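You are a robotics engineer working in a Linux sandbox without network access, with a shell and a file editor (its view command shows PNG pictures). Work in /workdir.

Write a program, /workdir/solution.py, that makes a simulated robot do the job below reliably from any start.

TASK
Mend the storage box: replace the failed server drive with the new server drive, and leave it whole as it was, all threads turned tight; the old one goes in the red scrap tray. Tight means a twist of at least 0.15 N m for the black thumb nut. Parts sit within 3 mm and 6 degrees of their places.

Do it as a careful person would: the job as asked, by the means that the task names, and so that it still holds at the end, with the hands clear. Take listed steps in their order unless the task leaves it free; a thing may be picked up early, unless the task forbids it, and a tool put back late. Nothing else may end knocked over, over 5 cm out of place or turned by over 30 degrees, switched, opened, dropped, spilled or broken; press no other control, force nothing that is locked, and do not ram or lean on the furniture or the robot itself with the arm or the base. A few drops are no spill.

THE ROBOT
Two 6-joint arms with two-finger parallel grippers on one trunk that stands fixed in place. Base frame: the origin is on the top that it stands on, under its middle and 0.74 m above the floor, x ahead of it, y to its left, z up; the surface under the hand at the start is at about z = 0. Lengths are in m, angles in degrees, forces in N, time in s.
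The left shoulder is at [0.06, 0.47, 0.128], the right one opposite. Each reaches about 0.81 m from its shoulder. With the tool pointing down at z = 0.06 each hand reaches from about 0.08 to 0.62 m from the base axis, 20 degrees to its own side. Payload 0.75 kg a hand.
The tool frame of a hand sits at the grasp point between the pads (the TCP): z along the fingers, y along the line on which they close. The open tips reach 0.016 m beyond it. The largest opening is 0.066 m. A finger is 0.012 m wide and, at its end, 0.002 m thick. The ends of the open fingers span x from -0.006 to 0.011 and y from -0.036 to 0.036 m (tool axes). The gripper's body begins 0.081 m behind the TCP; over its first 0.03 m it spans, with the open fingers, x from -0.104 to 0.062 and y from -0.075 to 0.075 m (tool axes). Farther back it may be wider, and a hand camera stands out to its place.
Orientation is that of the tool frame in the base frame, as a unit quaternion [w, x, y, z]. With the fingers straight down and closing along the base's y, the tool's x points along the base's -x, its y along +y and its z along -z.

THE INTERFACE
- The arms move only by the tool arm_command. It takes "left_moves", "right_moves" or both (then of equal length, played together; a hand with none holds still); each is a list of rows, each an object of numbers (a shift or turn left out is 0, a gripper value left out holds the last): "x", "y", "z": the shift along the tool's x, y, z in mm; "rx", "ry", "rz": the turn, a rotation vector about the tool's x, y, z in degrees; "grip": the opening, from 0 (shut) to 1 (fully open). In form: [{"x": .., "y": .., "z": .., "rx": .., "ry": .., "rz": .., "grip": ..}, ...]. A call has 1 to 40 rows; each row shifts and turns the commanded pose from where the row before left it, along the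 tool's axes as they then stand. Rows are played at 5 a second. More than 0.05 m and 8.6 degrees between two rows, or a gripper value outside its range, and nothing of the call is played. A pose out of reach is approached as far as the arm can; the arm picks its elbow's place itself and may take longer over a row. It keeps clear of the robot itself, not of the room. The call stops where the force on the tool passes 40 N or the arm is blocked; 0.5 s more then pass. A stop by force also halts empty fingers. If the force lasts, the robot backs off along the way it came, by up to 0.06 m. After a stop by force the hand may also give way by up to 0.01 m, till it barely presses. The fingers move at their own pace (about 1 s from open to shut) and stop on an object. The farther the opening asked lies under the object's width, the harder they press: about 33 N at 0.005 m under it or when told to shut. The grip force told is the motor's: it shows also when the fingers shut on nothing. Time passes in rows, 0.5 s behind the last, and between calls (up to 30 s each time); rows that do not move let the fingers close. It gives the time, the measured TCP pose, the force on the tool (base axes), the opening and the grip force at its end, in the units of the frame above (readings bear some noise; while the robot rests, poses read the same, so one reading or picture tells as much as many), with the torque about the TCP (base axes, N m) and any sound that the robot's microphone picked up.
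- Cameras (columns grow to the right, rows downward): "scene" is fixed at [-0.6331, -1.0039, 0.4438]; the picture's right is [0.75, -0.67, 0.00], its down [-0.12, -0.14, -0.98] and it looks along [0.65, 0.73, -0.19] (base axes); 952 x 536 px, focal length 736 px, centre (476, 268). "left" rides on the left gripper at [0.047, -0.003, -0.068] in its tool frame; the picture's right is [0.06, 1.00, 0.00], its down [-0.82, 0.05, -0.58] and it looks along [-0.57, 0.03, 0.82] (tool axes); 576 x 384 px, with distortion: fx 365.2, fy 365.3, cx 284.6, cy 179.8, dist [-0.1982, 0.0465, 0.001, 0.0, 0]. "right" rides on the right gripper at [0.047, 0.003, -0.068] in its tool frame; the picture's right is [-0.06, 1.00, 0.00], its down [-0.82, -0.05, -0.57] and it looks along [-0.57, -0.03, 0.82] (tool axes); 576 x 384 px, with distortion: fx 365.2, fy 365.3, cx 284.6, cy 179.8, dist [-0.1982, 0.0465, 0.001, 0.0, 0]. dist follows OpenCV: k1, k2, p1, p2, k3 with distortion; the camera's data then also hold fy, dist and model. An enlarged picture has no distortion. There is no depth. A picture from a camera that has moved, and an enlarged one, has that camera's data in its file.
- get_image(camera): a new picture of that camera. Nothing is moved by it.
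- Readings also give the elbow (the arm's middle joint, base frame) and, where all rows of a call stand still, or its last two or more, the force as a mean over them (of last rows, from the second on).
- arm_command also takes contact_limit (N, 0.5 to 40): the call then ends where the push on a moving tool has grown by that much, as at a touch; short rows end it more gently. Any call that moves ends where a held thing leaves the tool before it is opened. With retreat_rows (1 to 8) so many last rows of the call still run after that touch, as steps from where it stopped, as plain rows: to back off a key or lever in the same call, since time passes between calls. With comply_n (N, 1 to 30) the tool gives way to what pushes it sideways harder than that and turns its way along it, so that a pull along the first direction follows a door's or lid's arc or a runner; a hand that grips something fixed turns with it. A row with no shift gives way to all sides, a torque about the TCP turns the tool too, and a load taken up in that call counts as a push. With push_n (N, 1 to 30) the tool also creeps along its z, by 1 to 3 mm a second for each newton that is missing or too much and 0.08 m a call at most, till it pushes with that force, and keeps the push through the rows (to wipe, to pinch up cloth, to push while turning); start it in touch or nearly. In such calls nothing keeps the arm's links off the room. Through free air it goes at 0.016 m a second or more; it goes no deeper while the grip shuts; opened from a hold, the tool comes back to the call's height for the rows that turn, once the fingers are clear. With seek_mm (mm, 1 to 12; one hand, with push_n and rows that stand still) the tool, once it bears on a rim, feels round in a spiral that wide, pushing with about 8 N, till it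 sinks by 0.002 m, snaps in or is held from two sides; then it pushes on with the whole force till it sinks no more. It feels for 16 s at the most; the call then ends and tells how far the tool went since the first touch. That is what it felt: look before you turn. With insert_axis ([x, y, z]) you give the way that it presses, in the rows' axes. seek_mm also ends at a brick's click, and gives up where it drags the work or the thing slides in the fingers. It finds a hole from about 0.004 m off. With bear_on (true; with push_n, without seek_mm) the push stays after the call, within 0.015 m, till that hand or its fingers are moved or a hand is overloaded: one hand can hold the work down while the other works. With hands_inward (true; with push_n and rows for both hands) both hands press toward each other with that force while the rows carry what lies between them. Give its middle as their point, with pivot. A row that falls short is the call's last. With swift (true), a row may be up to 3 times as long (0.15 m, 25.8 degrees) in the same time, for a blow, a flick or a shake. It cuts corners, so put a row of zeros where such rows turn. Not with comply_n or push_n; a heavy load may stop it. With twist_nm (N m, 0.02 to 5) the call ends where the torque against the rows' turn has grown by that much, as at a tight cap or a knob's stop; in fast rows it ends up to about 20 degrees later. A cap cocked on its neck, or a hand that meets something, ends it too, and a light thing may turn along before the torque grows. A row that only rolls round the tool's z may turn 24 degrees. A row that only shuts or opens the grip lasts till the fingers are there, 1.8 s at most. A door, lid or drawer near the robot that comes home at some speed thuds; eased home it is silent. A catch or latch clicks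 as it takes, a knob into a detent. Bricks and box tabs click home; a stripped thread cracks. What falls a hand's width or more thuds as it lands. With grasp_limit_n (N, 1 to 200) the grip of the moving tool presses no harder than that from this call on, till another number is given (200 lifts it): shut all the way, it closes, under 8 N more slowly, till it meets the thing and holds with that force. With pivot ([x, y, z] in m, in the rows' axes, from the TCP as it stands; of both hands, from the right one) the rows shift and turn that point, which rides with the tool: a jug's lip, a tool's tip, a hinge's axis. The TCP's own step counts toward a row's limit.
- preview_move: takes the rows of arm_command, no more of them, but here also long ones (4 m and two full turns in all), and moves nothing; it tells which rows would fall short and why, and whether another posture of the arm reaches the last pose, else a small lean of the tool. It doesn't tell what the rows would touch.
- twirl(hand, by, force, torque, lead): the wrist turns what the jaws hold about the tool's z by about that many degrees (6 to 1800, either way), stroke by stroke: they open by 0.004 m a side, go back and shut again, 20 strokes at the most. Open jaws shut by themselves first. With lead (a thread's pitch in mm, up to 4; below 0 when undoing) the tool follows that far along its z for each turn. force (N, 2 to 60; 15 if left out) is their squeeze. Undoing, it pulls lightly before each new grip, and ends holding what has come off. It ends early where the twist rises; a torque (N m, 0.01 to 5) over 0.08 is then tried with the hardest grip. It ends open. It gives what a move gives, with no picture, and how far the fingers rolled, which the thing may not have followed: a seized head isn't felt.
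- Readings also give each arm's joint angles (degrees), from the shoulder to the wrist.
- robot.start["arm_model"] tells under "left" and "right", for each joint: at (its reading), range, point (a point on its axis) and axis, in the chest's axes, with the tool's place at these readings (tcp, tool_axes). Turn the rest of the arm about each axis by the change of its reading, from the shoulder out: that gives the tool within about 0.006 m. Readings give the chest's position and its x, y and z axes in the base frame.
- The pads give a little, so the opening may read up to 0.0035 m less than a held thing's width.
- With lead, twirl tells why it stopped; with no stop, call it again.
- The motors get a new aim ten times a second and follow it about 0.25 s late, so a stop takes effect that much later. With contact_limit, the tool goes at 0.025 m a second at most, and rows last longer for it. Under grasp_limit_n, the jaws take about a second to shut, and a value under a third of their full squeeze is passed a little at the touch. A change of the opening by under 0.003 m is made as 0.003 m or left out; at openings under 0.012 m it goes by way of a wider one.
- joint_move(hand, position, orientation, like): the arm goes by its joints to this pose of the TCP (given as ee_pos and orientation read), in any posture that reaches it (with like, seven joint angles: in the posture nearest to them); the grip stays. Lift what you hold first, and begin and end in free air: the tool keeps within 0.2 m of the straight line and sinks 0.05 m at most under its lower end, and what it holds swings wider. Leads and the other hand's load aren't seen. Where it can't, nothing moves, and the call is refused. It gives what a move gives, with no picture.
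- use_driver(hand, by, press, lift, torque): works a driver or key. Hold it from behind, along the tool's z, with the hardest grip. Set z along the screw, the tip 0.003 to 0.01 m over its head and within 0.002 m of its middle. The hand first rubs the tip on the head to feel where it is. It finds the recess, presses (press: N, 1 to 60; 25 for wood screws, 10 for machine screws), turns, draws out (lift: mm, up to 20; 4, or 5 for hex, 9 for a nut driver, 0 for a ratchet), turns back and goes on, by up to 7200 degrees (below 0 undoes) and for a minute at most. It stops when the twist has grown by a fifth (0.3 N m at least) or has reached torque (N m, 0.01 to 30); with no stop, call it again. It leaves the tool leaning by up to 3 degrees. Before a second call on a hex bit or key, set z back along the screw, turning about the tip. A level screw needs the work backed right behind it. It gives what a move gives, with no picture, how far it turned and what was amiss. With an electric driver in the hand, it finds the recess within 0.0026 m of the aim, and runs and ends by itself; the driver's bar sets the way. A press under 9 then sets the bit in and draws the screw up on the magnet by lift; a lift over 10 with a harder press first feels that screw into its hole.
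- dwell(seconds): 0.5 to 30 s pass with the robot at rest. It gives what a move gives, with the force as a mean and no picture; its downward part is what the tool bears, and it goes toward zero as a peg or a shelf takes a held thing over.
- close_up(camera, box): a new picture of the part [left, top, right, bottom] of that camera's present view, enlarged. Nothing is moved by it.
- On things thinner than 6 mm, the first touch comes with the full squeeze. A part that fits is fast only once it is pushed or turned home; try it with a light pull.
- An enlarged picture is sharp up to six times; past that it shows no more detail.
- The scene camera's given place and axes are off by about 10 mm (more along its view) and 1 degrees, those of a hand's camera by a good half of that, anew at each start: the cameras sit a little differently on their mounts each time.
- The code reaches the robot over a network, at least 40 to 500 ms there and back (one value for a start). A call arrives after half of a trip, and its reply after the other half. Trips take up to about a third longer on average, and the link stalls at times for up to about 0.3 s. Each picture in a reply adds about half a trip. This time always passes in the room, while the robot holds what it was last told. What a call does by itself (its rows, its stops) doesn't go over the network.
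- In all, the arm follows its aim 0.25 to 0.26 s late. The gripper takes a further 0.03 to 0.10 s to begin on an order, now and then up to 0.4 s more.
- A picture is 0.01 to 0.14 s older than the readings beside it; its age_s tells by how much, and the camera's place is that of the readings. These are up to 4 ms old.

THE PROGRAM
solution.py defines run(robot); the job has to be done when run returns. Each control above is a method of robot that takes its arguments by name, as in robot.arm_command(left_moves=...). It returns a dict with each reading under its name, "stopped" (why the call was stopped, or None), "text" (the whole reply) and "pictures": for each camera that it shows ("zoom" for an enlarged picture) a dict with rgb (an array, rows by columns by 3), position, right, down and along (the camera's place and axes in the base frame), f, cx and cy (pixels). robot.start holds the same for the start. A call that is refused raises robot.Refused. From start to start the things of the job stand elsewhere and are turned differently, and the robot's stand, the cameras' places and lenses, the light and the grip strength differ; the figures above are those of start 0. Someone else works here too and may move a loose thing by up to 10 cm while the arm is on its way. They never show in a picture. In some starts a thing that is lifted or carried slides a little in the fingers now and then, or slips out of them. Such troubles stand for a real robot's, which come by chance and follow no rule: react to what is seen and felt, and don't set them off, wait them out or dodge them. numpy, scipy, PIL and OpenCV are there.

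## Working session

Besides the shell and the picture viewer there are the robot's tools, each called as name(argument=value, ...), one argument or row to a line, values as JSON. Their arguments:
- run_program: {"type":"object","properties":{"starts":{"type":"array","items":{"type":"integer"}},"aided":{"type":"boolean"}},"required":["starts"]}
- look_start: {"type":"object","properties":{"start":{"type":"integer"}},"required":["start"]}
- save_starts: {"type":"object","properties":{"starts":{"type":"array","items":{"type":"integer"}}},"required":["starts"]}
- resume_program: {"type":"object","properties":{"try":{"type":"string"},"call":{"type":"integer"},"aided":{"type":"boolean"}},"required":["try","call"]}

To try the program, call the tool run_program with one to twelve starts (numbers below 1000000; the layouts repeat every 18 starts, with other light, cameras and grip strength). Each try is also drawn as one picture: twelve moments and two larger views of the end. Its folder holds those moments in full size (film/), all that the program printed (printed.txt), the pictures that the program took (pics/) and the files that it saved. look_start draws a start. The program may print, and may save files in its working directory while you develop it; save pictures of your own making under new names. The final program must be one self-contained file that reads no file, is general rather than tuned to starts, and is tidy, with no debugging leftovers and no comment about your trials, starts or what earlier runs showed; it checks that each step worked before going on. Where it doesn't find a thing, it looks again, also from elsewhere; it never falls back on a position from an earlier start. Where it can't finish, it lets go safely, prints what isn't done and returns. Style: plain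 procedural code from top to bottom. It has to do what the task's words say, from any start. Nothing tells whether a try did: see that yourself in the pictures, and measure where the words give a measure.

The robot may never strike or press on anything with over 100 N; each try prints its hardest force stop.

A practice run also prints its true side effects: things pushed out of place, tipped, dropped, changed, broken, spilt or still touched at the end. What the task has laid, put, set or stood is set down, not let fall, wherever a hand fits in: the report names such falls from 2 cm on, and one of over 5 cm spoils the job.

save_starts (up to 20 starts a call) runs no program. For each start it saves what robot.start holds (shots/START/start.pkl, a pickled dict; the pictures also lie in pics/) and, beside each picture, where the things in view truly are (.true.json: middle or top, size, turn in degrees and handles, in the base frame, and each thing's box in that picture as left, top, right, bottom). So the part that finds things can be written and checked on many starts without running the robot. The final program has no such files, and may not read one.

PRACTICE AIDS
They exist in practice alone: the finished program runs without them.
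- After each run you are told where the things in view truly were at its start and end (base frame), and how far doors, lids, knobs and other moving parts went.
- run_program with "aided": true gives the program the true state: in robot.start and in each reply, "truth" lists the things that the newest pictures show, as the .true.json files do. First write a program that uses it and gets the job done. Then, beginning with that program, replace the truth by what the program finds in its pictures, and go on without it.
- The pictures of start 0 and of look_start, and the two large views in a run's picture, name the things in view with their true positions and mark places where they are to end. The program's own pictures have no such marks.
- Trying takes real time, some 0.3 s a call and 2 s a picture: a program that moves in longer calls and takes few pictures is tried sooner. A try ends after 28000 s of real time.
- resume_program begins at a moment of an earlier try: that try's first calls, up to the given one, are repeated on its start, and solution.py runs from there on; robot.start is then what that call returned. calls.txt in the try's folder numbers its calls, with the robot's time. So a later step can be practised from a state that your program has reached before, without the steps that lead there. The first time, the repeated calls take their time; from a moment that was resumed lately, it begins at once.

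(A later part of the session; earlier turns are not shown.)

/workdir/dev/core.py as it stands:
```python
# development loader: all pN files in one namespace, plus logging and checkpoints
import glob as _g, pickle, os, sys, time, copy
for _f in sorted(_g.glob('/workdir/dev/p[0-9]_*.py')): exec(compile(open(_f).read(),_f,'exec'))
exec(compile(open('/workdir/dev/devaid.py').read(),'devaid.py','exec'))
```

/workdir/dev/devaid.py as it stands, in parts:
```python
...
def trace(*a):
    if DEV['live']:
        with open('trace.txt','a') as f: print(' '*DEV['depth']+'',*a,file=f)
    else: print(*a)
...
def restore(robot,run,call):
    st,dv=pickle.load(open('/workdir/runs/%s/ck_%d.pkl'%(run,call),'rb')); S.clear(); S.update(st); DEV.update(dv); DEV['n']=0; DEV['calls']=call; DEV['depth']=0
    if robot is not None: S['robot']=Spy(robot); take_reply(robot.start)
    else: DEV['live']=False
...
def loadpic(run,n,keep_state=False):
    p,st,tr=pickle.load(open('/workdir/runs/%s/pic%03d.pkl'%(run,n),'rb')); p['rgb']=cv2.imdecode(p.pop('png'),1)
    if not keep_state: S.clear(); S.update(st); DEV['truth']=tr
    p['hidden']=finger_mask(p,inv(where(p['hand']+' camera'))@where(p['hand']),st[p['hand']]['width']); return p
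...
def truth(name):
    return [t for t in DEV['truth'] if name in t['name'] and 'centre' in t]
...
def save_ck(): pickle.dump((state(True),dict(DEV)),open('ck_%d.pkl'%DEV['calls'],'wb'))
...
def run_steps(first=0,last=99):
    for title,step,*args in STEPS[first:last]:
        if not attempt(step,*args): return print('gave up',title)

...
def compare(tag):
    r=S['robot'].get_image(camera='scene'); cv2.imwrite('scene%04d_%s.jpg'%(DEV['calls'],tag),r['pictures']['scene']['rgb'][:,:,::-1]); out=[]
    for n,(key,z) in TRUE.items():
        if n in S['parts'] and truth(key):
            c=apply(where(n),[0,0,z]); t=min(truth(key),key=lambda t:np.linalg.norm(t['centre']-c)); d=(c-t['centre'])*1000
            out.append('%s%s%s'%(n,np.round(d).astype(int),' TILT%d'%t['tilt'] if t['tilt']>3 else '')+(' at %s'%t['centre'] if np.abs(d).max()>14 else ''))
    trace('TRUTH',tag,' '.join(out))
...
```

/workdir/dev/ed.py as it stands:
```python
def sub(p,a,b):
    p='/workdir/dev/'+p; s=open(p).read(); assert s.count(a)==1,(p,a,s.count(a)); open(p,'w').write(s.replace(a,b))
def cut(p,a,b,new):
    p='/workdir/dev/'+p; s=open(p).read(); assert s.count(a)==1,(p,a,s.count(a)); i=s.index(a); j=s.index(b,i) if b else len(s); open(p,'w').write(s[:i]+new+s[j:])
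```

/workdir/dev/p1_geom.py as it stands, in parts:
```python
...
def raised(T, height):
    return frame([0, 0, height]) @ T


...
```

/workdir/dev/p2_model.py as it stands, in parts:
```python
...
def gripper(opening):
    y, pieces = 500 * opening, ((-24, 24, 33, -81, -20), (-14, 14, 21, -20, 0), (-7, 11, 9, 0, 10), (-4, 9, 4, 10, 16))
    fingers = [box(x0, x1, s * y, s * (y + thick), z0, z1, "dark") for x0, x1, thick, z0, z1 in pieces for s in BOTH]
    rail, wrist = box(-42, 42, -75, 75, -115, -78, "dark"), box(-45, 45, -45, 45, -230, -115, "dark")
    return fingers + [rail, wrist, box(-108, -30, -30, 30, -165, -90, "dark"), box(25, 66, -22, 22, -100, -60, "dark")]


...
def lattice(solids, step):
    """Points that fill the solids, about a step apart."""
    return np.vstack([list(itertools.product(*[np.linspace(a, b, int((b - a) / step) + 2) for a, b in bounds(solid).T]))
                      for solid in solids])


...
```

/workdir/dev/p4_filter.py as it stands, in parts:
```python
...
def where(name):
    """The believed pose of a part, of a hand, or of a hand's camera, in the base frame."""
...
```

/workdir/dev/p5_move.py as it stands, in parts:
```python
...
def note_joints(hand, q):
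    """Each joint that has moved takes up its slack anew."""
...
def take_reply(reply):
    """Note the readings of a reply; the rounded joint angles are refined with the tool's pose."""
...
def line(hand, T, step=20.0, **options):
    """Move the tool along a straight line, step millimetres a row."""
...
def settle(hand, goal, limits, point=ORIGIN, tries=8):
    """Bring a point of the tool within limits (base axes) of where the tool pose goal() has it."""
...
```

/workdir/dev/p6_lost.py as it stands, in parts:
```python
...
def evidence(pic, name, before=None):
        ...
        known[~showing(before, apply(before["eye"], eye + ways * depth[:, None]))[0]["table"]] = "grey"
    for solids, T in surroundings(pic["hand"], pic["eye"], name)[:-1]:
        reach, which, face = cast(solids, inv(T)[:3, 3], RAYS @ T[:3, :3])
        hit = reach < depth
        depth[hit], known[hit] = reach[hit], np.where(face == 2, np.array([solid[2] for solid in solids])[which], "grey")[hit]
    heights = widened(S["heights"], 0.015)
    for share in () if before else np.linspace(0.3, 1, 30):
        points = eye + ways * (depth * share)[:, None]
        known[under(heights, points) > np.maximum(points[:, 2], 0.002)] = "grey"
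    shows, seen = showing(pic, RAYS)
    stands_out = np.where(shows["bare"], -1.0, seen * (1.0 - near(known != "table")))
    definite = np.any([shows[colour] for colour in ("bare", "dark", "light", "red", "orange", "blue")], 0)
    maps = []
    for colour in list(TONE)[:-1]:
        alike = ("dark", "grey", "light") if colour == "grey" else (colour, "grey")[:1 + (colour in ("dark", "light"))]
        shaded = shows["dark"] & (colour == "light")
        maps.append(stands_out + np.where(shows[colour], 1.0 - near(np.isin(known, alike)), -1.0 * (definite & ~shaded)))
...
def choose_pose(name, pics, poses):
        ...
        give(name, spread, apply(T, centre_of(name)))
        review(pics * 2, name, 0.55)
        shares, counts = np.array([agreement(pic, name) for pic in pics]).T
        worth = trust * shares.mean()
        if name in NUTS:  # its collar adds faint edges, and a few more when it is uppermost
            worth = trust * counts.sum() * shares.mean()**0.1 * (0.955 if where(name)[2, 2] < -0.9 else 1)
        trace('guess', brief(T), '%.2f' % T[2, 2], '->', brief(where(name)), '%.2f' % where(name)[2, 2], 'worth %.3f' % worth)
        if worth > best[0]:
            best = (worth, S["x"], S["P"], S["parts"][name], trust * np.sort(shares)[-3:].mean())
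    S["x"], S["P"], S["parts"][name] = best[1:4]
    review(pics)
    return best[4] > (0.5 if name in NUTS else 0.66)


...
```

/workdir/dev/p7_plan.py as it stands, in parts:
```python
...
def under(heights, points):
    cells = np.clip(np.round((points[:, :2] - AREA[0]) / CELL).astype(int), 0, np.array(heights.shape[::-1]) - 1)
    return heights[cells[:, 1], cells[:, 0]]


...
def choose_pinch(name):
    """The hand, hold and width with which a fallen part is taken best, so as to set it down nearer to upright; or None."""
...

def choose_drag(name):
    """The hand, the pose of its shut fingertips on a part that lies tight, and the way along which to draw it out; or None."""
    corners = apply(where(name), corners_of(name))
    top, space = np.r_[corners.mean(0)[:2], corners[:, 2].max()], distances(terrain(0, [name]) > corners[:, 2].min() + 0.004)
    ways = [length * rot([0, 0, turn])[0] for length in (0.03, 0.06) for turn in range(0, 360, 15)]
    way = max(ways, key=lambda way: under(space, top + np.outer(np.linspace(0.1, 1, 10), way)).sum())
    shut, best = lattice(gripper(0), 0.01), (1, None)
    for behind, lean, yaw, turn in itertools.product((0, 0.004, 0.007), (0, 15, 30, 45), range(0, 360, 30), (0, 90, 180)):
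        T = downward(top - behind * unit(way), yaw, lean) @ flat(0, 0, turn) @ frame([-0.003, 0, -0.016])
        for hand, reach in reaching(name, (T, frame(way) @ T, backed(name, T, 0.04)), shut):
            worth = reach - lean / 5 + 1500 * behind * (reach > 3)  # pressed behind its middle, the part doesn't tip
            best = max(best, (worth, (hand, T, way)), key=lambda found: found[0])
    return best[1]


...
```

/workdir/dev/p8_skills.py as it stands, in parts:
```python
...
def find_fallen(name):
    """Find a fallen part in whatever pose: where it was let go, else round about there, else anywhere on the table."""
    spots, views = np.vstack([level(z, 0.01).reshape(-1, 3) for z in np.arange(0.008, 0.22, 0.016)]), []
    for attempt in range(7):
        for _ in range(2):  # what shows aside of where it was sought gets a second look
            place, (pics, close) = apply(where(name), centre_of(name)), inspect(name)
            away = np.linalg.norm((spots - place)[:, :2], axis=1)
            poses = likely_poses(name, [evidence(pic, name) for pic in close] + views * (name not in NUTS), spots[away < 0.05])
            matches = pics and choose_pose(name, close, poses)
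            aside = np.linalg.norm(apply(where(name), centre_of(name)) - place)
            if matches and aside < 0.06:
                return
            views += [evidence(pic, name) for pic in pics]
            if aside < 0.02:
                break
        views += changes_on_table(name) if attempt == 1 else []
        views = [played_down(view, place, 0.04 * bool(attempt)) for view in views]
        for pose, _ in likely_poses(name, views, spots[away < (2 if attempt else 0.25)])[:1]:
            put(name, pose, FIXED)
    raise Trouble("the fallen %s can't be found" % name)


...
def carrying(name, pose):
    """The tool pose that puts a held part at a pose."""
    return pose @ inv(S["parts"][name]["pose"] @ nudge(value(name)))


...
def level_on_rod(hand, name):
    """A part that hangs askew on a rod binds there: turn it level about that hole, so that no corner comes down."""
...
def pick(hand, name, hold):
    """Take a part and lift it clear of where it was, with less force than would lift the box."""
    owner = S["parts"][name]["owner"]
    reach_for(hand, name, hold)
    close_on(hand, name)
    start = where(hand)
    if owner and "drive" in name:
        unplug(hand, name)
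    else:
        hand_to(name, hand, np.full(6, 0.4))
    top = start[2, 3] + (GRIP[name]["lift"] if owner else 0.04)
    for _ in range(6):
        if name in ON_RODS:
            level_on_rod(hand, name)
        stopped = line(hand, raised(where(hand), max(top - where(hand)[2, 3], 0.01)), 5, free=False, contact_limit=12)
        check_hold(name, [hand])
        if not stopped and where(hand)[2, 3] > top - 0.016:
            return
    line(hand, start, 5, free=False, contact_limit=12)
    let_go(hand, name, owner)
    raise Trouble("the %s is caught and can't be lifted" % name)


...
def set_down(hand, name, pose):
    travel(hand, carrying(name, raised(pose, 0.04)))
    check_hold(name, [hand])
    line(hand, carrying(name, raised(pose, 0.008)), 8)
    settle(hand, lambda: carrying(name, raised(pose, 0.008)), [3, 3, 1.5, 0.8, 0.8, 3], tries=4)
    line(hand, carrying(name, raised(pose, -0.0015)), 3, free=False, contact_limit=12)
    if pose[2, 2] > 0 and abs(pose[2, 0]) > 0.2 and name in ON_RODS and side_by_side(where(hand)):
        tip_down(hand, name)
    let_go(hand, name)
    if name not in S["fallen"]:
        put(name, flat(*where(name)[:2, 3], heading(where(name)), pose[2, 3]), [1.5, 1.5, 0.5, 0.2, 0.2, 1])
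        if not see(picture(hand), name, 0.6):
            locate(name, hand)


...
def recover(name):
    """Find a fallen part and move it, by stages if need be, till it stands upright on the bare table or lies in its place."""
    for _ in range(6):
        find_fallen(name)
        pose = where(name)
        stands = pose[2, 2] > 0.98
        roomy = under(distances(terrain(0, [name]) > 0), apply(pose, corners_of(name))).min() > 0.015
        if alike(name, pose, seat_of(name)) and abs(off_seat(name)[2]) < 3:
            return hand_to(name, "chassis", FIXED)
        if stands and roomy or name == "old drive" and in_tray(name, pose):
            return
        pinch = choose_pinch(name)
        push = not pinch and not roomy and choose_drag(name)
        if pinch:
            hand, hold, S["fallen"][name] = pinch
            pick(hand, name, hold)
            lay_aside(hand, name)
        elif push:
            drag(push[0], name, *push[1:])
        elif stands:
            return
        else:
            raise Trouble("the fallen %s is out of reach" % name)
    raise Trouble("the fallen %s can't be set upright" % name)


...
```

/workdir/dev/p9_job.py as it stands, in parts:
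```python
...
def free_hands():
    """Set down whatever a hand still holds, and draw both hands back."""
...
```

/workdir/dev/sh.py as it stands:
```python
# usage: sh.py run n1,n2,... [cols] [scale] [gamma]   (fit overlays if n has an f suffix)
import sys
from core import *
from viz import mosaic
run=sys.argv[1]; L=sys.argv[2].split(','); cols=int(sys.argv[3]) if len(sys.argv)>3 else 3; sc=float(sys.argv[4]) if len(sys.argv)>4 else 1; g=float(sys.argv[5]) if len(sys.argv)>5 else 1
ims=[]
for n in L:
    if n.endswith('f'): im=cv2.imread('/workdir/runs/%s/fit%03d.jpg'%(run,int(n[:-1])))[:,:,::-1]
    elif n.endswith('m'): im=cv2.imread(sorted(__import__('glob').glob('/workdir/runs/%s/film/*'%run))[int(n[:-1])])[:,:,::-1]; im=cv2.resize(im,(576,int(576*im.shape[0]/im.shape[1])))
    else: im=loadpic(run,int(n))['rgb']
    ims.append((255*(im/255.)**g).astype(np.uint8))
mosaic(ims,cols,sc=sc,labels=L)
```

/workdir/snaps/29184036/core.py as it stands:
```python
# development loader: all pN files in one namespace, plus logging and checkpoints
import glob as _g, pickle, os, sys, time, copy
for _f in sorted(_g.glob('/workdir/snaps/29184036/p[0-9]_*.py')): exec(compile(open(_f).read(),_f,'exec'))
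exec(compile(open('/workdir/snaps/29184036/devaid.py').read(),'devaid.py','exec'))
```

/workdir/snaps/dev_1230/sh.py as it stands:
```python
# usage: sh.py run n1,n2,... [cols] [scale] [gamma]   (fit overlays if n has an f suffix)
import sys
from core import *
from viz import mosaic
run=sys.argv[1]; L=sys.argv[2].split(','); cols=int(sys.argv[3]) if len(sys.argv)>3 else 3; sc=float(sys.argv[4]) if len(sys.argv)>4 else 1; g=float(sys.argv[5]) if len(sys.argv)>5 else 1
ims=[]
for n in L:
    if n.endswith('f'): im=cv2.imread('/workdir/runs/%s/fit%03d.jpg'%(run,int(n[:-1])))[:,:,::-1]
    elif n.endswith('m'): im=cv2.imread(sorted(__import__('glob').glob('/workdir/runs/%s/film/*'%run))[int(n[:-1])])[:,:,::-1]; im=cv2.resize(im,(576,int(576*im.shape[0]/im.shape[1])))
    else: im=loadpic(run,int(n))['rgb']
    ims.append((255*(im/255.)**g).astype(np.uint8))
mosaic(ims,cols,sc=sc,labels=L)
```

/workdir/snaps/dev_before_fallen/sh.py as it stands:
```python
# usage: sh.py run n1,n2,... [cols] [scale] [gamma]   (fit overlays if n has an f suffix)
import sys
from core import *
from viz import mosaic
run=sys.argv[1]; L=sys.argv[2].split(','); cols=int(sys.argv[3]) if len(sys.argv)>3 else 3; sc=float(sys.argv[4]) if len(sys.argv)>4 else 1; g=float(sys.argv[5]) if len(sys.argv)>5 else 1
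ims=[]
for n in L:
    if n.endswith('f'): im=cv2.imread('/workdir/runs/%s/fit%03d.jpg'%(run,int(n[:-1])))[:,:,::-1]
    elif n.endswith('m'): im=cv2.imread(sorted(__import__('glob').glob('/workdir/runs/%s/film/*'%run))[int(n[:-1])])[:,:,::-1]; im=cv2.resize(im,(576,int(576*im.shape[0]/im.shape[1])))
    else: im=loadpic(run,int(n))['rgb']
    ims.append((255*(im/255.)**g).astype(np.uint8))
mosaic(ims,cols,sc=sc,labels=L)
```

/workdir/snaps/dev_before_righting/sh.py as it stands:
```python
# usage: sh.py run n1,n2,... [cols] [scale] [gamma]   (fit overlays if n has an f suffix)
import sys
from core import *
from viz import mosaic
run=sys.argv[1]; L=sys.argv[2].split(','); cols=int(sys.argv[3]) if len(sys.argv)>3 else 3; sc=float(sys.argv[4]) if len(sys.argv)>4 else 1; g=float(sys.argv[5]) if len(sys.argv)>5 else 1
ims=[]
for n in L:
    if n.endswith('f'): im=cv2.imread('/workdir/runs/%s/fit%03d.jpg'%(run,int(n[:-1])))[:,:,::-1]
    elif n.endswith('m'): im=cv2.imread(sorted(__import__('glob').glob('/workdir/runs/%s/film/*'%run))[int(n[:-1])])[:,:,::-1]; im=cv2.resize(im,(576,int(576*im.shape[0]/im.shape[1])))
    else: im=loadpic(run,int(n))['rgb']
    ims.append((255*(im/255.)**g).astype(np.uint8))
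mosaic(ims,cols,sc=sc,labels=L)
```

View /workdir/pics/a.png

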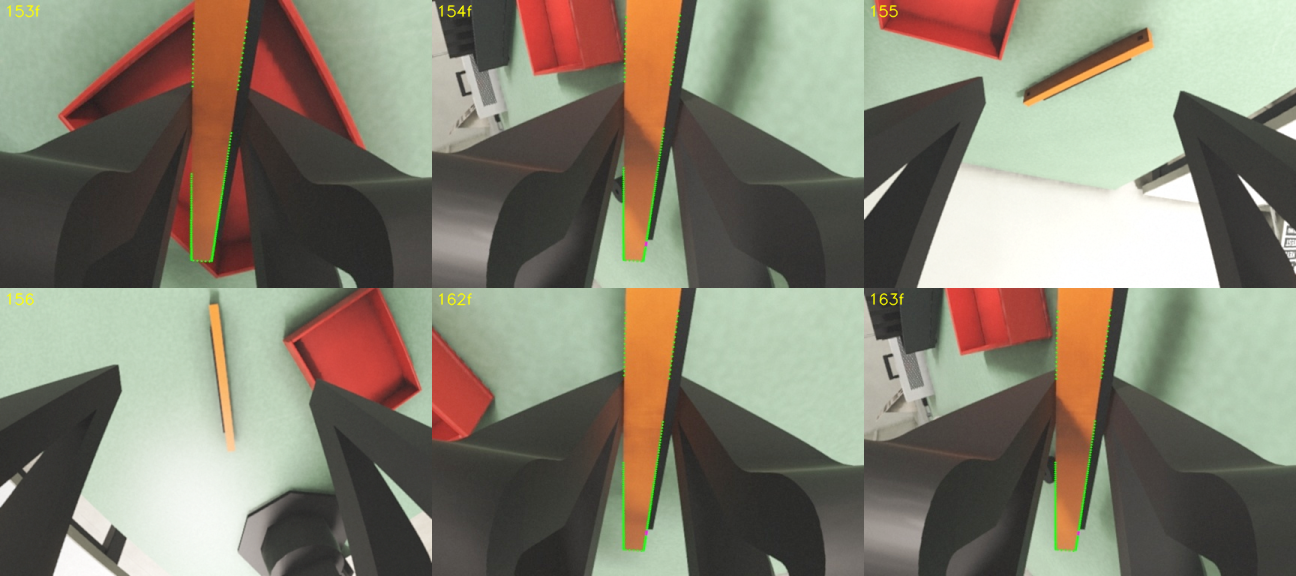

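```bash
cd /workdir/dev; python3 - <<'E'
from ed import sub
sub('p6_lost.py','''        known[under(heights, points) > np.maximum(points[:, 2], 0.002)] = "grey"''','''        known[under(heights, points) > np.maximum(points[:, 2], 0.0005)] = "grey"''')
sub('p6_lost.py','''trust * np.sort(shares)[-3:].mean())''','''trust * np.sort(shares)[-3:].mean() * (counts.sum() > 90))''')
sub('p8_skills.py','''        for _ in range(2):  # what shows aside of where it was sought gets a second look''','''        for look in range(3):  # what shows aside of where it was sought gets another look''')
sub('p8_skills.py','''            if aside < 0.02:
                break''','''            if not matches and (look or aside < 0.02):
                break''')
sub('p8_skills.py','''    line(hand, carrying(name, raised(pose, 0.008)), 8)
    settle(hand, lambda: carrying(name, raised(pose, 0.008)), [3, 3, 1.5, 0.8, 0.8, 3], tries=4)
    line(hand, carrying(name, raised(pose, -0.0015)), 3, free=False, contact_limit=12)
''','''    if not line(hand, carrying(name, raised(pose, 0.008)), 8, free=False, contact_limit=25):
        settle(hand, lambda: carrying(name, raised(pose, 0.008)), [3, 3, 1.5, 0.8, 0.8, 3], tries=4)
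        line(hand, carrying(name, raised(pose, -0.0015)), 3, free=False, contact_limit=12)
''')
sub('p7_plan.py','''def choose_drag(name):
    """The hand, the pose of its shut fingertips on a part that lies tight, and the way along which to draw it out; or None."""
''','''def choose_drag(name, topple=False):
    """The hand, the pose of its shut fingertips on a part, and the way along which to draw it; or None.

    The way leads out of a tight place or, with topple, to the side on which the part's foot is.
    """
''')
sub('p7_plan.py','''    way = max(ways, key=lambda way: under(space, top + np.outer(np.linspace(0.1, 1, 10), way)).sum())
    shut, best = lattice(gripper(0), 0.01), (1, None)
    for behind, lean, yaw, turn in itertools.product((0, 0.004, 0.007), (0, 15, 30, 45), range(0, 360, 30), (0, 90, 180)):
''','''    way = max(ways, key=lambda way: under(space, top + np.outer(np.linspace(0.1, 1, 10), way)).sum())
    way, behinds = (where(name)[:3, 2] * [-0.025, -0.025, 0], (-0.002,)) if topple else (way, (0, 0.004, 0.007))
    shut, best = lattice(gripper(0), 0.01), (-np.inf, None)
    for behind, lean, yaw, turn in itertools.product(behinds, (0, 15, 30, 45), range(0, 360, 30), (0, 90, 180)):
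''')
sub('p8_skills.py','''    for _ in range(6):
        find_fallen(name)
        pose = where(name)''','''    for stage in range(6):
        find_fallen(name)
        pose = where(name)''')
sub('p8_skills.py','''        pinch = choose_pinch(name)
        push = not pinch and not roomy and choose_drag(name)
''','''        push = name == "bar" and roomy and abs(pose[2, 2]) < 0.2 and stage % 3 < 2 and choose_drag(name, topple=True)
        pinch = not push and choose_pinch(name)
        push = push or not pinch and not roomy and choose_drag(name)
''')
E
grep -n "stopped in\|-> stopped\|STOPPED" ../runs/063_start134/trace.txt | cut -c1-140 | head -20; sed -n '/^def toss/,/^def exp_falls/p;/^def exp_tight/,/^def on_one/p' devaid.py; sed -n 236,250p ../runs/063_start126/calls.txt | cut -c1-100
```

```text
380:    [318 STOPPED] stopped in row 9 (left hand): the force on the tool changed by as much as was asked; the commanded pose now lies on th
381:    [318 arm_command] stopped in row 9 (left hand): the force on the tool changed by as much as was asked; the commanded pose now lies o
382:   = line left (244 -63 189 y117 t9) -> stopped in row 9 (left hand): the force on the tool changed by as much as was asked; the command
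387:    [320 STOPPED] stopped in row 4 (left hand): the force on the tool changed by as much as was asked; the commanded pose now lies on th
388:    [320 arm_command] stopped in row 4 (left hand): the force on the tool changed by as much as was asked; the commanded pose now lies o
389:   = line left (244 -64 189 y117 t10) -> stopped in row 4 (left hand): the force on the tool changed by as much as was asked; the comman
394:    [322 STOPPED] stopped in row 3 (left hand): the force on the tool changed by as much as was asked; the commanded pose now lies on th
395:    [322 arm_command] stopped in row 3 (left hand): the force on the tool changed by as much as was asked; the commanded pose now lies o
396:   = line left (245 -64 189 y117 t9) -> stopped in row 3 (left hand): the force on the tool changed by as much as was asked; the command
401:    [324 STOPPED] stopped in row 5 (left hand): the force on the tool changed by as much as was asked; the commanded pose now lies on th
402:    [324 arm_command] stopped in row 5 (left hand): the force on the tool changed by as much as was asked; the commanded pose now lies o
403:   = line left (245 -64 189 y117 t9) -> stopped in row 5 (left hand): the force on the tool changed by as much as was asked; the command
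408:    [326 STOPPED] stopped in row 3 (left hand): the force on the tool changed by as much as was asked; the commanded pose now lies on th
409:    [326 arm_command] stopped in row 3 (left hand): the force on the tool changed by as much as was asked; the commanded pose now lies o
410:   = line left (244 -64 189 y117 t9) -> stopped in row 3 (left hand): the force on the tool changed by as much as was asked; the command
416:    [329 STOPPED] stopped in row 3 (left hand): the force on the tool changed by as much as was asked; the commanded pose now lies on th
417:    [329 arm_command] stopped in row 3 (left hand): the force on the tool changed by as much as was asked; the commanded pose now lies o
418:   = line left (245 -64 189 y117 t9) -> stopped in row 3 (left hand): the force on the tool changed by as much as was asked; the command
1797:    [789 STOPPED] stopped in row 15 (left hand): the force on the tool changed by as much as was asked; the commanded pose now lies on 
1798:    [789 arm_command] stopped in row 15 (left hand): the force on the tool changed by as much as was asked; the commanded pose now lies
def toss(name,rng,tilts=(50,110),axis=None):
    hand,_=fetch(name,tuple); spot=free_spot(hand,name); hold=inv(where(name))@where(hand)
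    for k in range(300):
        a=rng.uniform(0,7) if axis is None else axis+np.pi*rng.integers(2); R=rot([0,0,rng.uniform(0,360)])@rot(rng.uniform(*tilts)*np.array([np.cos(a),np.sin(a),0]))
        T=flat(*spot[:2,3],0)@resting(name,R)@hold; T=raised(T,max(0.03,0.03-headroom(T)))
        if margin(hand,T)>5 and margin(hand,raised(T,0.05))>3 and headroom(T,terrain(0.03,[name]))>0.01 and route(hand,T): break
    else: T=raised(spot,0.1)@hold
    travel(hand,T); take_reply(S['robot'].arm_command(**{hand+'_moves':[{'grip':1}]+[{'x':0}]*3}))
    try: command(hand,[{'grip':1}])
    except Trouble: pass
    line(hand,lifted(hand,where(hand),where(hand)[2,3]+0.05),free=False)
def exp_falls(robot,names,upto=9):
def exp_tight(robot,kinds,name='left nut'):
    begin(Spy(robot)); run_steps(0,3); rng=np.random.default_rng(int(1e4*abs(robot.start['left_ee_pos'][0])))
    for kind in kinds:
        print(kind,end=': '); trace('==== TOSS',kind)
        try:
            h=choose_grasp(name,where(name))[0]
            if kind=='corner':
                locate('tray'); drop_at(name,min((apply(where('tray'),[0.05*a,0.065*b,0]) for a in BOTH for b in BOTH),key=lambda p:abs(np.linalg.norm(p-shoulder(h))-0.38)))
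            elif kind=='wall':
                drop_at(name,min((apply(where('chassis'),p) for s in BOTH for p in ([0.07*s,0.068,0],[0.07*s,-0.068,0],[0.126*s,0,0])),key=lambda p:abs(np.linalg.norm(p-shoulder(h))-0.38)))
            else:
                toss(name,rng,(70,100))
                if kind=='flip': flip_over(name); print('|',end=' ')
        except (Trouble,robot.Refused) as e: print('toss failed',e); attempt(free_hands)
        for k in range(2):
            try: free_hands(); name in S['fallen'] and (recover(name),S['fallen'].pop(name)); t=true_of(name); print('done',t and t['tilt']); break
            except (Trouble,robot.Refused) as e: print('TROUBLE #%d p%d'%(DEV['calls'],DEV['n']),e,end='; '); trace('TROUBLE',e); compare('trouble'); save_ck()
        else: return print()

def on_one_rod(name,yaw,s):
236 485.8 s arm_command
237 487.1 s arm_command
238 488.3 s arm_command
239 490.6 s arm_command
240 492.6 s arm_command
241 498.4 s arm_command
242 503.1 s arm_command
243 503.3 s get_image
244 504.4 s arm_command
245 506.3 s arm_command
246 510.0 s arm_command
247 517.7 s arm_command
248 517.9 s get_image
249 518.1 s close_up
250 523.3 s arm_command
```

```bash
cd /workdir; sed -n 362,460p runs/063_start134/trace.txt | grep -v "arm_command\]\|STOPPED" | sed 's/the force on the tool changed by as much as was asked; the commanded pose now lies on the//; s/way.*\[\(.*\] F\)/ [\1/' | cut -c1-200
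```

```text
   = travel right (260 -460 320 y-177 t0) -> None [-5.1  0.7  1. ] F[ 0.2 -0.3  0.4] w66.0 #307
   = travel left (255 11 270 y80 t5) -> None [ 3.6 -2.8 -8.1] F[ 3.4 -7.1  4. ] w65.5 #308
   pic 79 l chassis 0.87 n488 e0.88 [ 0.7  2.5 -1.   0.8  0.1  0.6] 
  = choose_grasp bar (247 -65 116 y-63 t0) -> left (-2 0 18 y180 t10) (247 -65 116 y-63 t0)  #309
  > pick left bar (-2 0 18 y180 t10) #309
   > reach_for left bar (-2 0 18 y180 t10) #309
    = travel left (246 -64 184 y117 t10) -> None [-0.6  1.8 -4.4] F[-0.2  0.  -1.1] w39.6 #310
    pic 80 l chassis 0.88 n441 e0.84 [ 0.1 -0.3  0.5  0.3  0.2 -0.1] 
    pic 80 l bar 1.00 n117 e1.00 [-0.5 -0.1  0.7 -0.   0.  -0. ] 
    = line left (245 -65 157 y117 t10) -> None [-0.1 -1.6 -2.9] F[  4.2 -11.9   1. ] w39.6 #312
    = settle left . -> 0.7391 [ 0.1  0.3  1.5  0.1 -0.3 -0. ] #313
    pic 81 l chassis 0.89 n467 e0.85 [-0.6 -0.2  0.   0.1  0.2 -0.1] 
    pic 81 l bar 1.00 n133 e1.00 [-0.4 -0.   0.5  0.   0.  -0. ] 
    = line left (245 -64 135 y117 t10) -> None [-0.6  0.2 -1. ] F[ 1.5 -4.5 -0.5] w39.6 #315
    = settle left . -> 0.9692 [-0.6  0.2 -1.  -0.1 -0.  -0.1] #315
    pic 82 l chassis 0.81 n482 e0.76 [ 0.8 -0.2  0.3 -0.1 -0.2 -0. ] 
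    pic 82 l bar 0.99 n133 e0.90 [ 0.   0.   0.1 -0.  -0.1  0. ] 
   = close_on left bar -> None F[ 1.3 -4.3 -0.1] w23.2 #317
   = line left (244 -63 189 y117 t9) -> stopped in row 9 (left hand):  row's line, as far along as the tool got [  0.6  -1.  -22.2] F[0.2 0.3 1.2] w23.2 #318
    pic 83 l bar 1.00 n108 e1.00 [-0.1 -0.3 -0.3  0.1  0.1 -0. ] 
    pic 83 l bar 1.00 n107 e1.00 [-0.2 -0.3 -0.3  0.1  0.1 -0. ] 
    pic 83 l chassis 0.90 n152 e0.85 [-0.1  0.2 -0.1  0.1 -0.   0.2] 
   = check_hold bar . -> None off seat [ 1.  -0.2 32.8 -0.1 -0.4 -0.3] #319
   = line left (244 -64 189 y117 t10) -> stopped in row 4 (left hand):  row's line, as far along as the tool got [  0.1   0.  -23.7] F[-0.2 -1.2  3.9] w23.2 #320
    pic 84 l bar 1.00 n107 e1.00 [-0.1 -0.   0.   0.  -0.1  0. ] 
    pic 84 l bar 1.00 n107 e1.00 [-0.1 -0.   0.   0.  -0.1  0. ] 
    pic 84 l chassis 0.92 n160 e0.88 [-0.1  0.2 -0.3  0.1  0.   0.1] 
   = check_hold bar . -> None off seat [ 1.  -0.2 31.4  0.1  0.2 -0.3] #321
   = line left (245 -64 189 y117 t9) -> stopped in row 3 (left hand):  row's line, as far along as the tool got [  0.   -0.2 -26.5] F[ 1.5 -5.5  4.2] w23.2 #322
    pic 85 l bar 0.99 n106 e0.92 [-0.1 -0.   0.2  0.  -0.2  0. ] 
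    pic 85 l bar 0.99 n106 e0.92 [-0.2 -0.   0.2  0.  -0.3  0. ] 
    pic 85 l chassis 0.93 n157 e0.90 [ 0.2  0.  -0.2  0.1  0.   0. ] 
   = check_hold bar . -> None off seat [ 0.9 -0.3 28.5  0.2  0.6 -0.5] #323
   = line left (245 -64 189 y117 t9) -> stopped in row 5 (left hand):  row's line, as far along as the tool got [ -0.1   0.1 -21.8] F[ 2.2 -6.   2.7] w23.2 #324
    pic 86 l bar 1.00 n107 e1.00 [-0.1 -0.   0.   0.  -0.   0. ] 
    pic 86 l bar 1.00 n106 e1.00 [-0.3 -0.   0.   0.  -0.1  0. ] 
    pic 86 l chassis 0.93 n172 e0.88 [-0.2 -0.1 -0.1  0.   0.  -0. ] 
   = check_hold bar . -> None off seat [ 0.9 -0.2 33.1  0.2  0.5 -0.5] #325
   = line left (244 -64 189 y117 t9) -> stopped in row 3 (left hand):  row's line, as far along as the tool got [  0.2   0.  -22. ] F[-0.3 -1.1 -0.2] w23.2 #326
    pic 87 l bar 0.98 n106 e0.83 [-0.1 -0.   0.  -0.  -0.   0. ] 
    pic 87 l bar 0.98 n104 e0.83 [-0.2 -0.   0.  -0.  -0.1  0. ] 
    pic 87 l chassis 0.94 n165 e0.89 [-0.1  0.  -0.1  0.  -0.  -0. ] 
   = check_hold bar . -> None off seat [ 0.7  0.1 32.9  0.4  1.2 -0.5] #327
   = line left (245 -64 169 y117 t9) -> None [ 0.2 -0.5 -4.2] F[ 2.  -5.   2.3] w23.2 #328
   = line left (245 -64 189 y117 t9) -> stopped in row 3 (left hand):  row's line, as far along as the tool got [  0.1   0.1 -25.2] F[ 2.5 -5.9  4.1] w23.2 #329
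    pic 88 l bar 0.99 n107 e0.92 [-0.1  0.   0.2  0.  -0.2  0. ] 
    pic 88 l bar 0.99 n107 e0.92 [-0.1  0.   0.2  0.  -0.3  0.1] 
    pic 88 l chassis 0.92 n154 e0.90 [0.1 0.3 0.1 0.1 0.  0.1] 
   = check_hold bar . -> None off seat [ 0.7 -0.1 29.7 -0.2  0.7 -0.6] #330
   = line left (244 -63 134 y117 t9) -> None [0.5 0.2 1. ] F[-0.5  3.5 -1.5] w23.2 #331
   > let_go left bar chassis #331
    = line left (244 -63 180 y117 t10) -> None [0.2 1.7 0.5] F[-1.9  8.7 -2.9] w40.4 #333
 TROUBLE the bar is caught and can't be lifted ['take_off', 'g', 'fetch', 'g', 'pick']
 TRUTH trouble chassis[-2  1  0] hood[-2  2  0] bridge[-1  1  0] bar[-3  1  1] tray[-4  1 -1] new drive[-2  2  0] left nut[-4  3 -1] right nut[-124 -838    0] at [0.494, 0.277, 0.008]
 > free_hands #334
  = travel left (260 460 320 y177 t0) -> None [-4.4  4.3  0.1] F[-1.2 -1.8 -1. ] w66.0 #336
 ==== STEP 7 taking off the clamp bar #336 t664
 > fetch bar . #336
  = choose_grasp bar (246 -66 117 y-63 t1) -> left (-2 0 18 y180 t10) (246 -66 117 y-63 t1)  #336
  > locate bar left #336
    = line left (221 54 235 y100 t25) -> None [0.7 0.8 2.4] F[ 0.7 -0.3  0. ] w66.0 #338
   = travel left (221 54 235 y100 t25) -> None [0.7 0.8 2.4] F[ 0.7 -0.3  0. ] w66.0 #338
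   pic 89 l chassis 0.93 n482 e0.92 [-0.6  0.7 -0.7 -0.  -0.1 -0.2] 
  = choose_grasp bar (246 -65 117 y-63 t1) -> left (-2 0 18 y180 t10) (246 -65 117 y-63 t1)  #339
  > pick left bar (-2 0 18 y180 t10) #339
   > reach_for left bar (-2 0 18 y180 t10) #339
    = travel left (245 -63 186 y117 t11) -> None [ 1.  -0.4  1.9] F[-3.3 11.3 -4.1] w40.0 #340
    pic 90 l chassis 0.87 n399 e0.83 [ 1.1 -0.3 -0.1 -0.1  0.1  0.1] 
    pic 90 l bar 1.00 n110 e1.00 [-1.4  0.2 -0.6 -0.   0.5  0.2] 
    = line left (245 -64 157 y117 t10) -> None [ 0.2 -1.4 -7.4] F[ 2.3 -3.5  0.5] w40.0 #342
    = settle left . -> 0.7668 [-0.3  0.3 -1.5  0.3  0.   0.2] #343
    pic 91 l chassis 0.88 n499 e0.85 [ 0.  -0.2  0.2  0.   0.  -0. ] 
    pic 91 l bar 1.00 n136 e1.00 [ 0.1  0.1 -0.1  0.1  0.2  0. ] 
    = line left (245 -64 135 y117 t10) -> None [-0.7  0.   0.4] F[-1.2  3.6 -1.5] w40.0 #345
    = settle left . -> 0.7386 [-0.7  0.   0.4  0.1 -0.  -0.2] #345
    pic 92 l chassis 0.83 n495 e0.79 [-0.2 -0.7  0.  -0.  -0.1 -0.1] 
    pic 92 l bar 0.99 n132 e0.90 [ 0.4  0.1 -0.3  0.   0.2  0. ] 
   = close_on left bar -> None F[-1.9  6.4 -0.1] w23.2 #347
   = line left (245 -63 191 y117 t10) -> None [ 0.4 -0.3  0.3] F[ 1.1 -3.   0.2] w23.2 #348
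    pic 93 l bar 1.00 n108 e1.00 [ 0.3  0.3 -0.2 -0.   0.2  0. ] 
    pic 93 l bar 1.00 n107 e1.00 [ 0.7  0.3 -0.3  0.   0.2  0. ] 
    pic 93 l chassis 0.90 n124 e0.84 [ 0.5  0.6  0.2  0.1 -0.   0.2] 
   = check_hold bar . -> None off seat [-0.7  0.5 55.6  0.2  0.1  0.1] #349
 = free_spot left bar -> (390 420 0 y120 t0)  #349
 > set_down left bar (390 420 0 y120 t0) #349
   = line left (245 -63 207 y117 t10) -> None [0.2 0.5 1.5] F[-2.4  4.4 -3.7] w23.2 #350
  = travel left (392 417 59 y-60 t10) -> None [-1.1 -2.9  0.3] F[-0.4  0.1  0.1] w23.2 #352
```

```bash
cd /workdir/dev; python3 - <<'E'
from ed import sub
sub('p8_skills.py','''    """Take a part and lift it clear of where it was, with less force than would lift the box."""''','''    """Take a part and lift it clear of where it was; one that fell may be caught on the box, and is lifted the more gently."""''')
sub('p8_skills.py','''    for _ in range(6):
        if name in ON_RODS:
            level_on_rod(hand, name)
        stopped = line(hand, raised(where(hand), max(top - where(hand)[2, 3], 0.01)), 5, free=False, contact_limit=12)''','''    for limit in (12, 12, 14, 16, 18, 20) if name in S["fallen"] else (20, 22, 24, 26, 28, 30):
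        if name in ON_RODS:
            level_on_rod(hand, name)
        stopped = line(hand, raised(where(hand), max(top - where(hand)[2, 3], 0.01)), 5, free=False, contact_limit=limit)''')
sub('p8_skills.py','''free=False, contact_limit=25):''','''free=False, contact_limit=32):''')
E
cat >> devaid.py <<'E'

def exp_resume(robot,run,call,first,last):
    restore(robot,run,call)
    ref=[loadpic(run,k,True) for k in range(5,29)]
    for p in ref: note_joints(p['hand'],p['q']); p['eye']=inv(where(p['hand']+' camera'))
    take_reply(robot.start); S['survey']=ref; print([(t['centre'],t['tilt']) for t in truth('thumb')])
    for k in range(2):
        try:
            free_hands()
            for name in list(S['fallen']): recover(name); del S['fallen'][name]
            break
        except Trouble as e: print('TROUBLE',e); trace('TROUBLE',e); compare('trouble'); save_ck()
    else: return
    run_steps(first,last)
E
cd ..; dev/snap.sh "exp_resume(robot,'063_start126',243,3,4)"
```

```text
/workdir/snaps/29194701
```

resume_program(
  try="063_start126",
  call=243,
  aided=true,
)

```text
start 126: the program ran to its end; ended at 1290 s after 309 calls; force stops 0; side effects: none; picture: runs/064_start126/film.png
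truly, at the start (base frame, m): storage box chassis middle [0.154, 0.017, 0.079], turned -76.0 degrees; storage box hood middle [0.154, 0.017, 0.125], turned -76.0 degrees; new server drive middle [0.158, -0.245, 0.054], turned -90.0 degrees; black thumb nut middle [0.132, 0.105, 0.158], turned -76.0 degrees; black thumb nut middle [0.176, -0.07, 0.158], turned -76.0 degrees; red scrap tray middle [0.193, 0.245, 0.018], turned -90.0 degrees; leaflet middle [0.457, -0.28, 0.133], turned -93.0 degrees
truly, at the end (base frame, m): storage box chassis middle [0.154, 0.017, 0.079], turned -76.0 degrees; storage box hood middle [0.154, 0.018, 0.125], turned -76.0 degrees; new server drive middle [0.158, -0.245, 0.054], turned -90.0 degrees; black thumb nut middle [0.172, -0.491, 0.011], turned 80.0 degrees; red scrap tray middle [0.193, 0.245, 0.018], turned -90.0 degrees
[([0.172, -0.491, 0.011], 90)]
[p2 no t0/90 e207] [p10 no t180/90 e242] [p42 no t40/90 e422] [p50 no t0/90 e568] [p58 no t89/90 e888] [p66 no t117/90 e4] [p74 no t80/90 e1250] TROUBLE the fallen right nut can't be found
[p82 no t163/90 e616] [p90 no t18/0 e316] [p98 no t0/0 e539] [p130 no t99/90 e6] [p138 no t158/90 e560] [p146 no t146/90 e885] [p154 no t140/90 e282] [p162 no t145/90 e562] TROUBLE the fallen right nut can't be found
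```

```bash
cd /workdir; grep -E "likely|FOUND|TROUBLE" runs/064_start126/trace.txt | sed 's/np.float64//g' | cut -c1-130 | head -34; awk '/p58 no/{f=1} /p66 no/{f=0} f' runs/064_start126/trace.txt | grep -E "guess|travel" | cut -c1-130; cd dev; python3 sh.py 064_start126 65,67,69,71,66,68,70,72 4 0.55 0.6
```

```text
   likely [(0, (-0.2), True), (-58, (0.0), False), (-62, (0.0), False), (-88, (-1.0), False), (-95, (1.0), False), (-108, (-0.8), 
   FOUND right nut [p2 no t0/90 e207] [0.172, -0.491, 0.011]
   likely [(16, (-1.0), False), (16, (1.0), True), (15, (1.0), False), (15, (0.0), False), (15, (-0.8), False), (15, (0.0), False)
   likely [(0, (-0.6), True), (-55, (0.0), False), (-77, (0.0), False), (-92, (-1.0), False), (-107, (-0.8), False), (-108, (1.0),
   FOUND right nut [p10 no t180/90 e242] [0.172, -0.491, 0.011]
   likely [(40, (-0.8), True), (39, (-0.8), False), (35, (0.0), False), (35, (0.0), False), (31, (1.0), False), (31, (-1.0), False
   likely [(0, (1.0), False), (0, (0.0), False), (0, (-0.8), False), (0, (-1.0), False), (0, (0.0), False), (0, (0.1), True)]
   FOUND right nut [p42 no t40/90 e422] [0.172, -0.491, 0.011]
   likely [(39, (1.0), False), (39, (1.0), True), (35, (0.0), False), (35, (0.0), False), (34, (-0.8), False), (33, (-1.0), False)
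   likely [(0, (1.0), False), (0, (0.0), False), (0, (-0.8), False), (0, (-1.0), False), (0, (0.0), False), (0, (-0.9), True)]
   FOUND right nut [p50 no t0/90 e568] [0.172, -0.491, 0.011]
   likely [(25, (-0.0), True), (24, (-0.8), False), (24, (0.0), False), (24, (0.0), False), (23, (1.0), False), (23, (-1.0), False
   likely [(0, (1.0), False), (0, (0.0), False), (0, (-0.8), False), (0, (-1.0), False), (0, (0.0), False), (0, (-0.3), True)]
   FOUND right nut [p58 no t89/90 e888] [0.172, -0.491, 0.011]
   likely [(27, (0.5), True), (21, (0.0), False), (19, (0.0), False), (19, (-1.0), False), (17, (-0.8), False), (15, (1.0), False)
   likely [(0, (1.0), False), (0, (0.0), False), (0, (-0.8), False), (0, (-1.0), False), (0, (0.0), False), (0, (0.2), True)]
   FOUND right nut [p66 no t117/90 e4] [0.172, -0.491, 0.011]
   likely [(36, (0.2), True), (35, (-0.8), False), (31, (1.0), False), (31, (-1.0), False), (31, (0.0), False), (31, (0.0), False)
   likely [(0, (1.0), False), (0, (0.0), False), (0, (-0.8), False), (0, (-1.0), False), (0, (0.0), False), (0, (-1.0), True)]
   FOUND right nut [p74 no t80/90 e1250] [0.172, -0.491, 0.011]
   likely [(27, (1.0), True), (27, (-0.8), False), (26, (-1.0), False), (26, (0.0), False), (26, (0.0), False), (26, (1.0), False)
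 TROUBLE the fallen right nut can't be found
   likely [(0, (1.0), False), (0, (0.0), False), (0, (-0.8), False), (0, (-1.0), False), (0, (0.0), False), (0, (1.0), True)]
   FOUND right nut [p82 no t163/90 e616] [0.172, -0.491, 0.011]
   likely [(0, (1.0), False), (0, (0.0), False), (0, (-0.8), False), (0, (-1.0), False), (0, (0.0), False), (0, (-0.8), True)]
   FOUND right nut [p90 no t18/0 e316] [0.424, 0.179, 0.008]
   likely [(36, (-1.0), False), (36, (0.9), True), (35, (1.0), False), (35, (0.0), False), (35, (0.0), False), (35, (-0.8), False)
   likely [(0, (1.0), False), (0, (0.0), False), (0, (-0.8), False), (0, (-1.0), False), (0, (0.0), False), (0, (-0.6), True)]
   FOUND right nut [p98 no t0/0 e539] [0.424, 0.179, 0.008]
   likely [(48, (-0.2), True), (42, (-0.8), False), (40, (0.0), False), (40, (0.0), False), (39, (1.0), False), (38, (-1.0), False
   likely [(0, (1.0), False), (0, (0.0), False), (0, (-0.8), False), (0, (-1.0), False), (0, (0.0), False), (0, (0.9), True)]
   FOUND right nut [p130 no t99/90 e6] [0.172, -0.491, 0.011]
   likely [(36, (0.9), True), (34, (-0.8), False), (31, (0.0), False), (31, (0.0), False), (30, (1.0), False), (30, (-1.0), False)
   likely [(0, (1.0), False), (0, (0.0), False), (0, (-0.8), False), (0, (-1.0), False), (0, (0.0), False), (0, (-0.4), True)]
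   = travel left (260 460 320 y177 t0) -> None [-0.6  0.6 -1. ] F[-0.3  0.  -0.5] w65.6 #367
   = travel right (191 -397 201 y80 t5) -> None [-0.1  0.3 -0.9] F[ 0.8 -2.2  0.6] w66.0 #368
   = travel right (140 -642 157 y-100 t25) -> None [ 1.7  3.7 -2.3] F[ 0.4  0.3 -1.1] w66.0 #371
   = travel right (171 -515 222 y-80 t15) -> None [-1.3 -1.8 -0.9] F[ 0.7 -2.  -0.3] w66.0 #374
   = travel right (262 -461 201 y20 t5) -> None [ 0.6 -0.3  0.2] F[ 1.   0.2 -0.3] w66.0 #378
   guess (175 -481 6 y130 t63) 0.46 -> (175 -481 6 y130 t63) 0.46 worth 5.824
   guess (169 -493 13 y130 t63) -0.46 -> (169 -493 13 y130 t63) -0.46 worth 10.304
```

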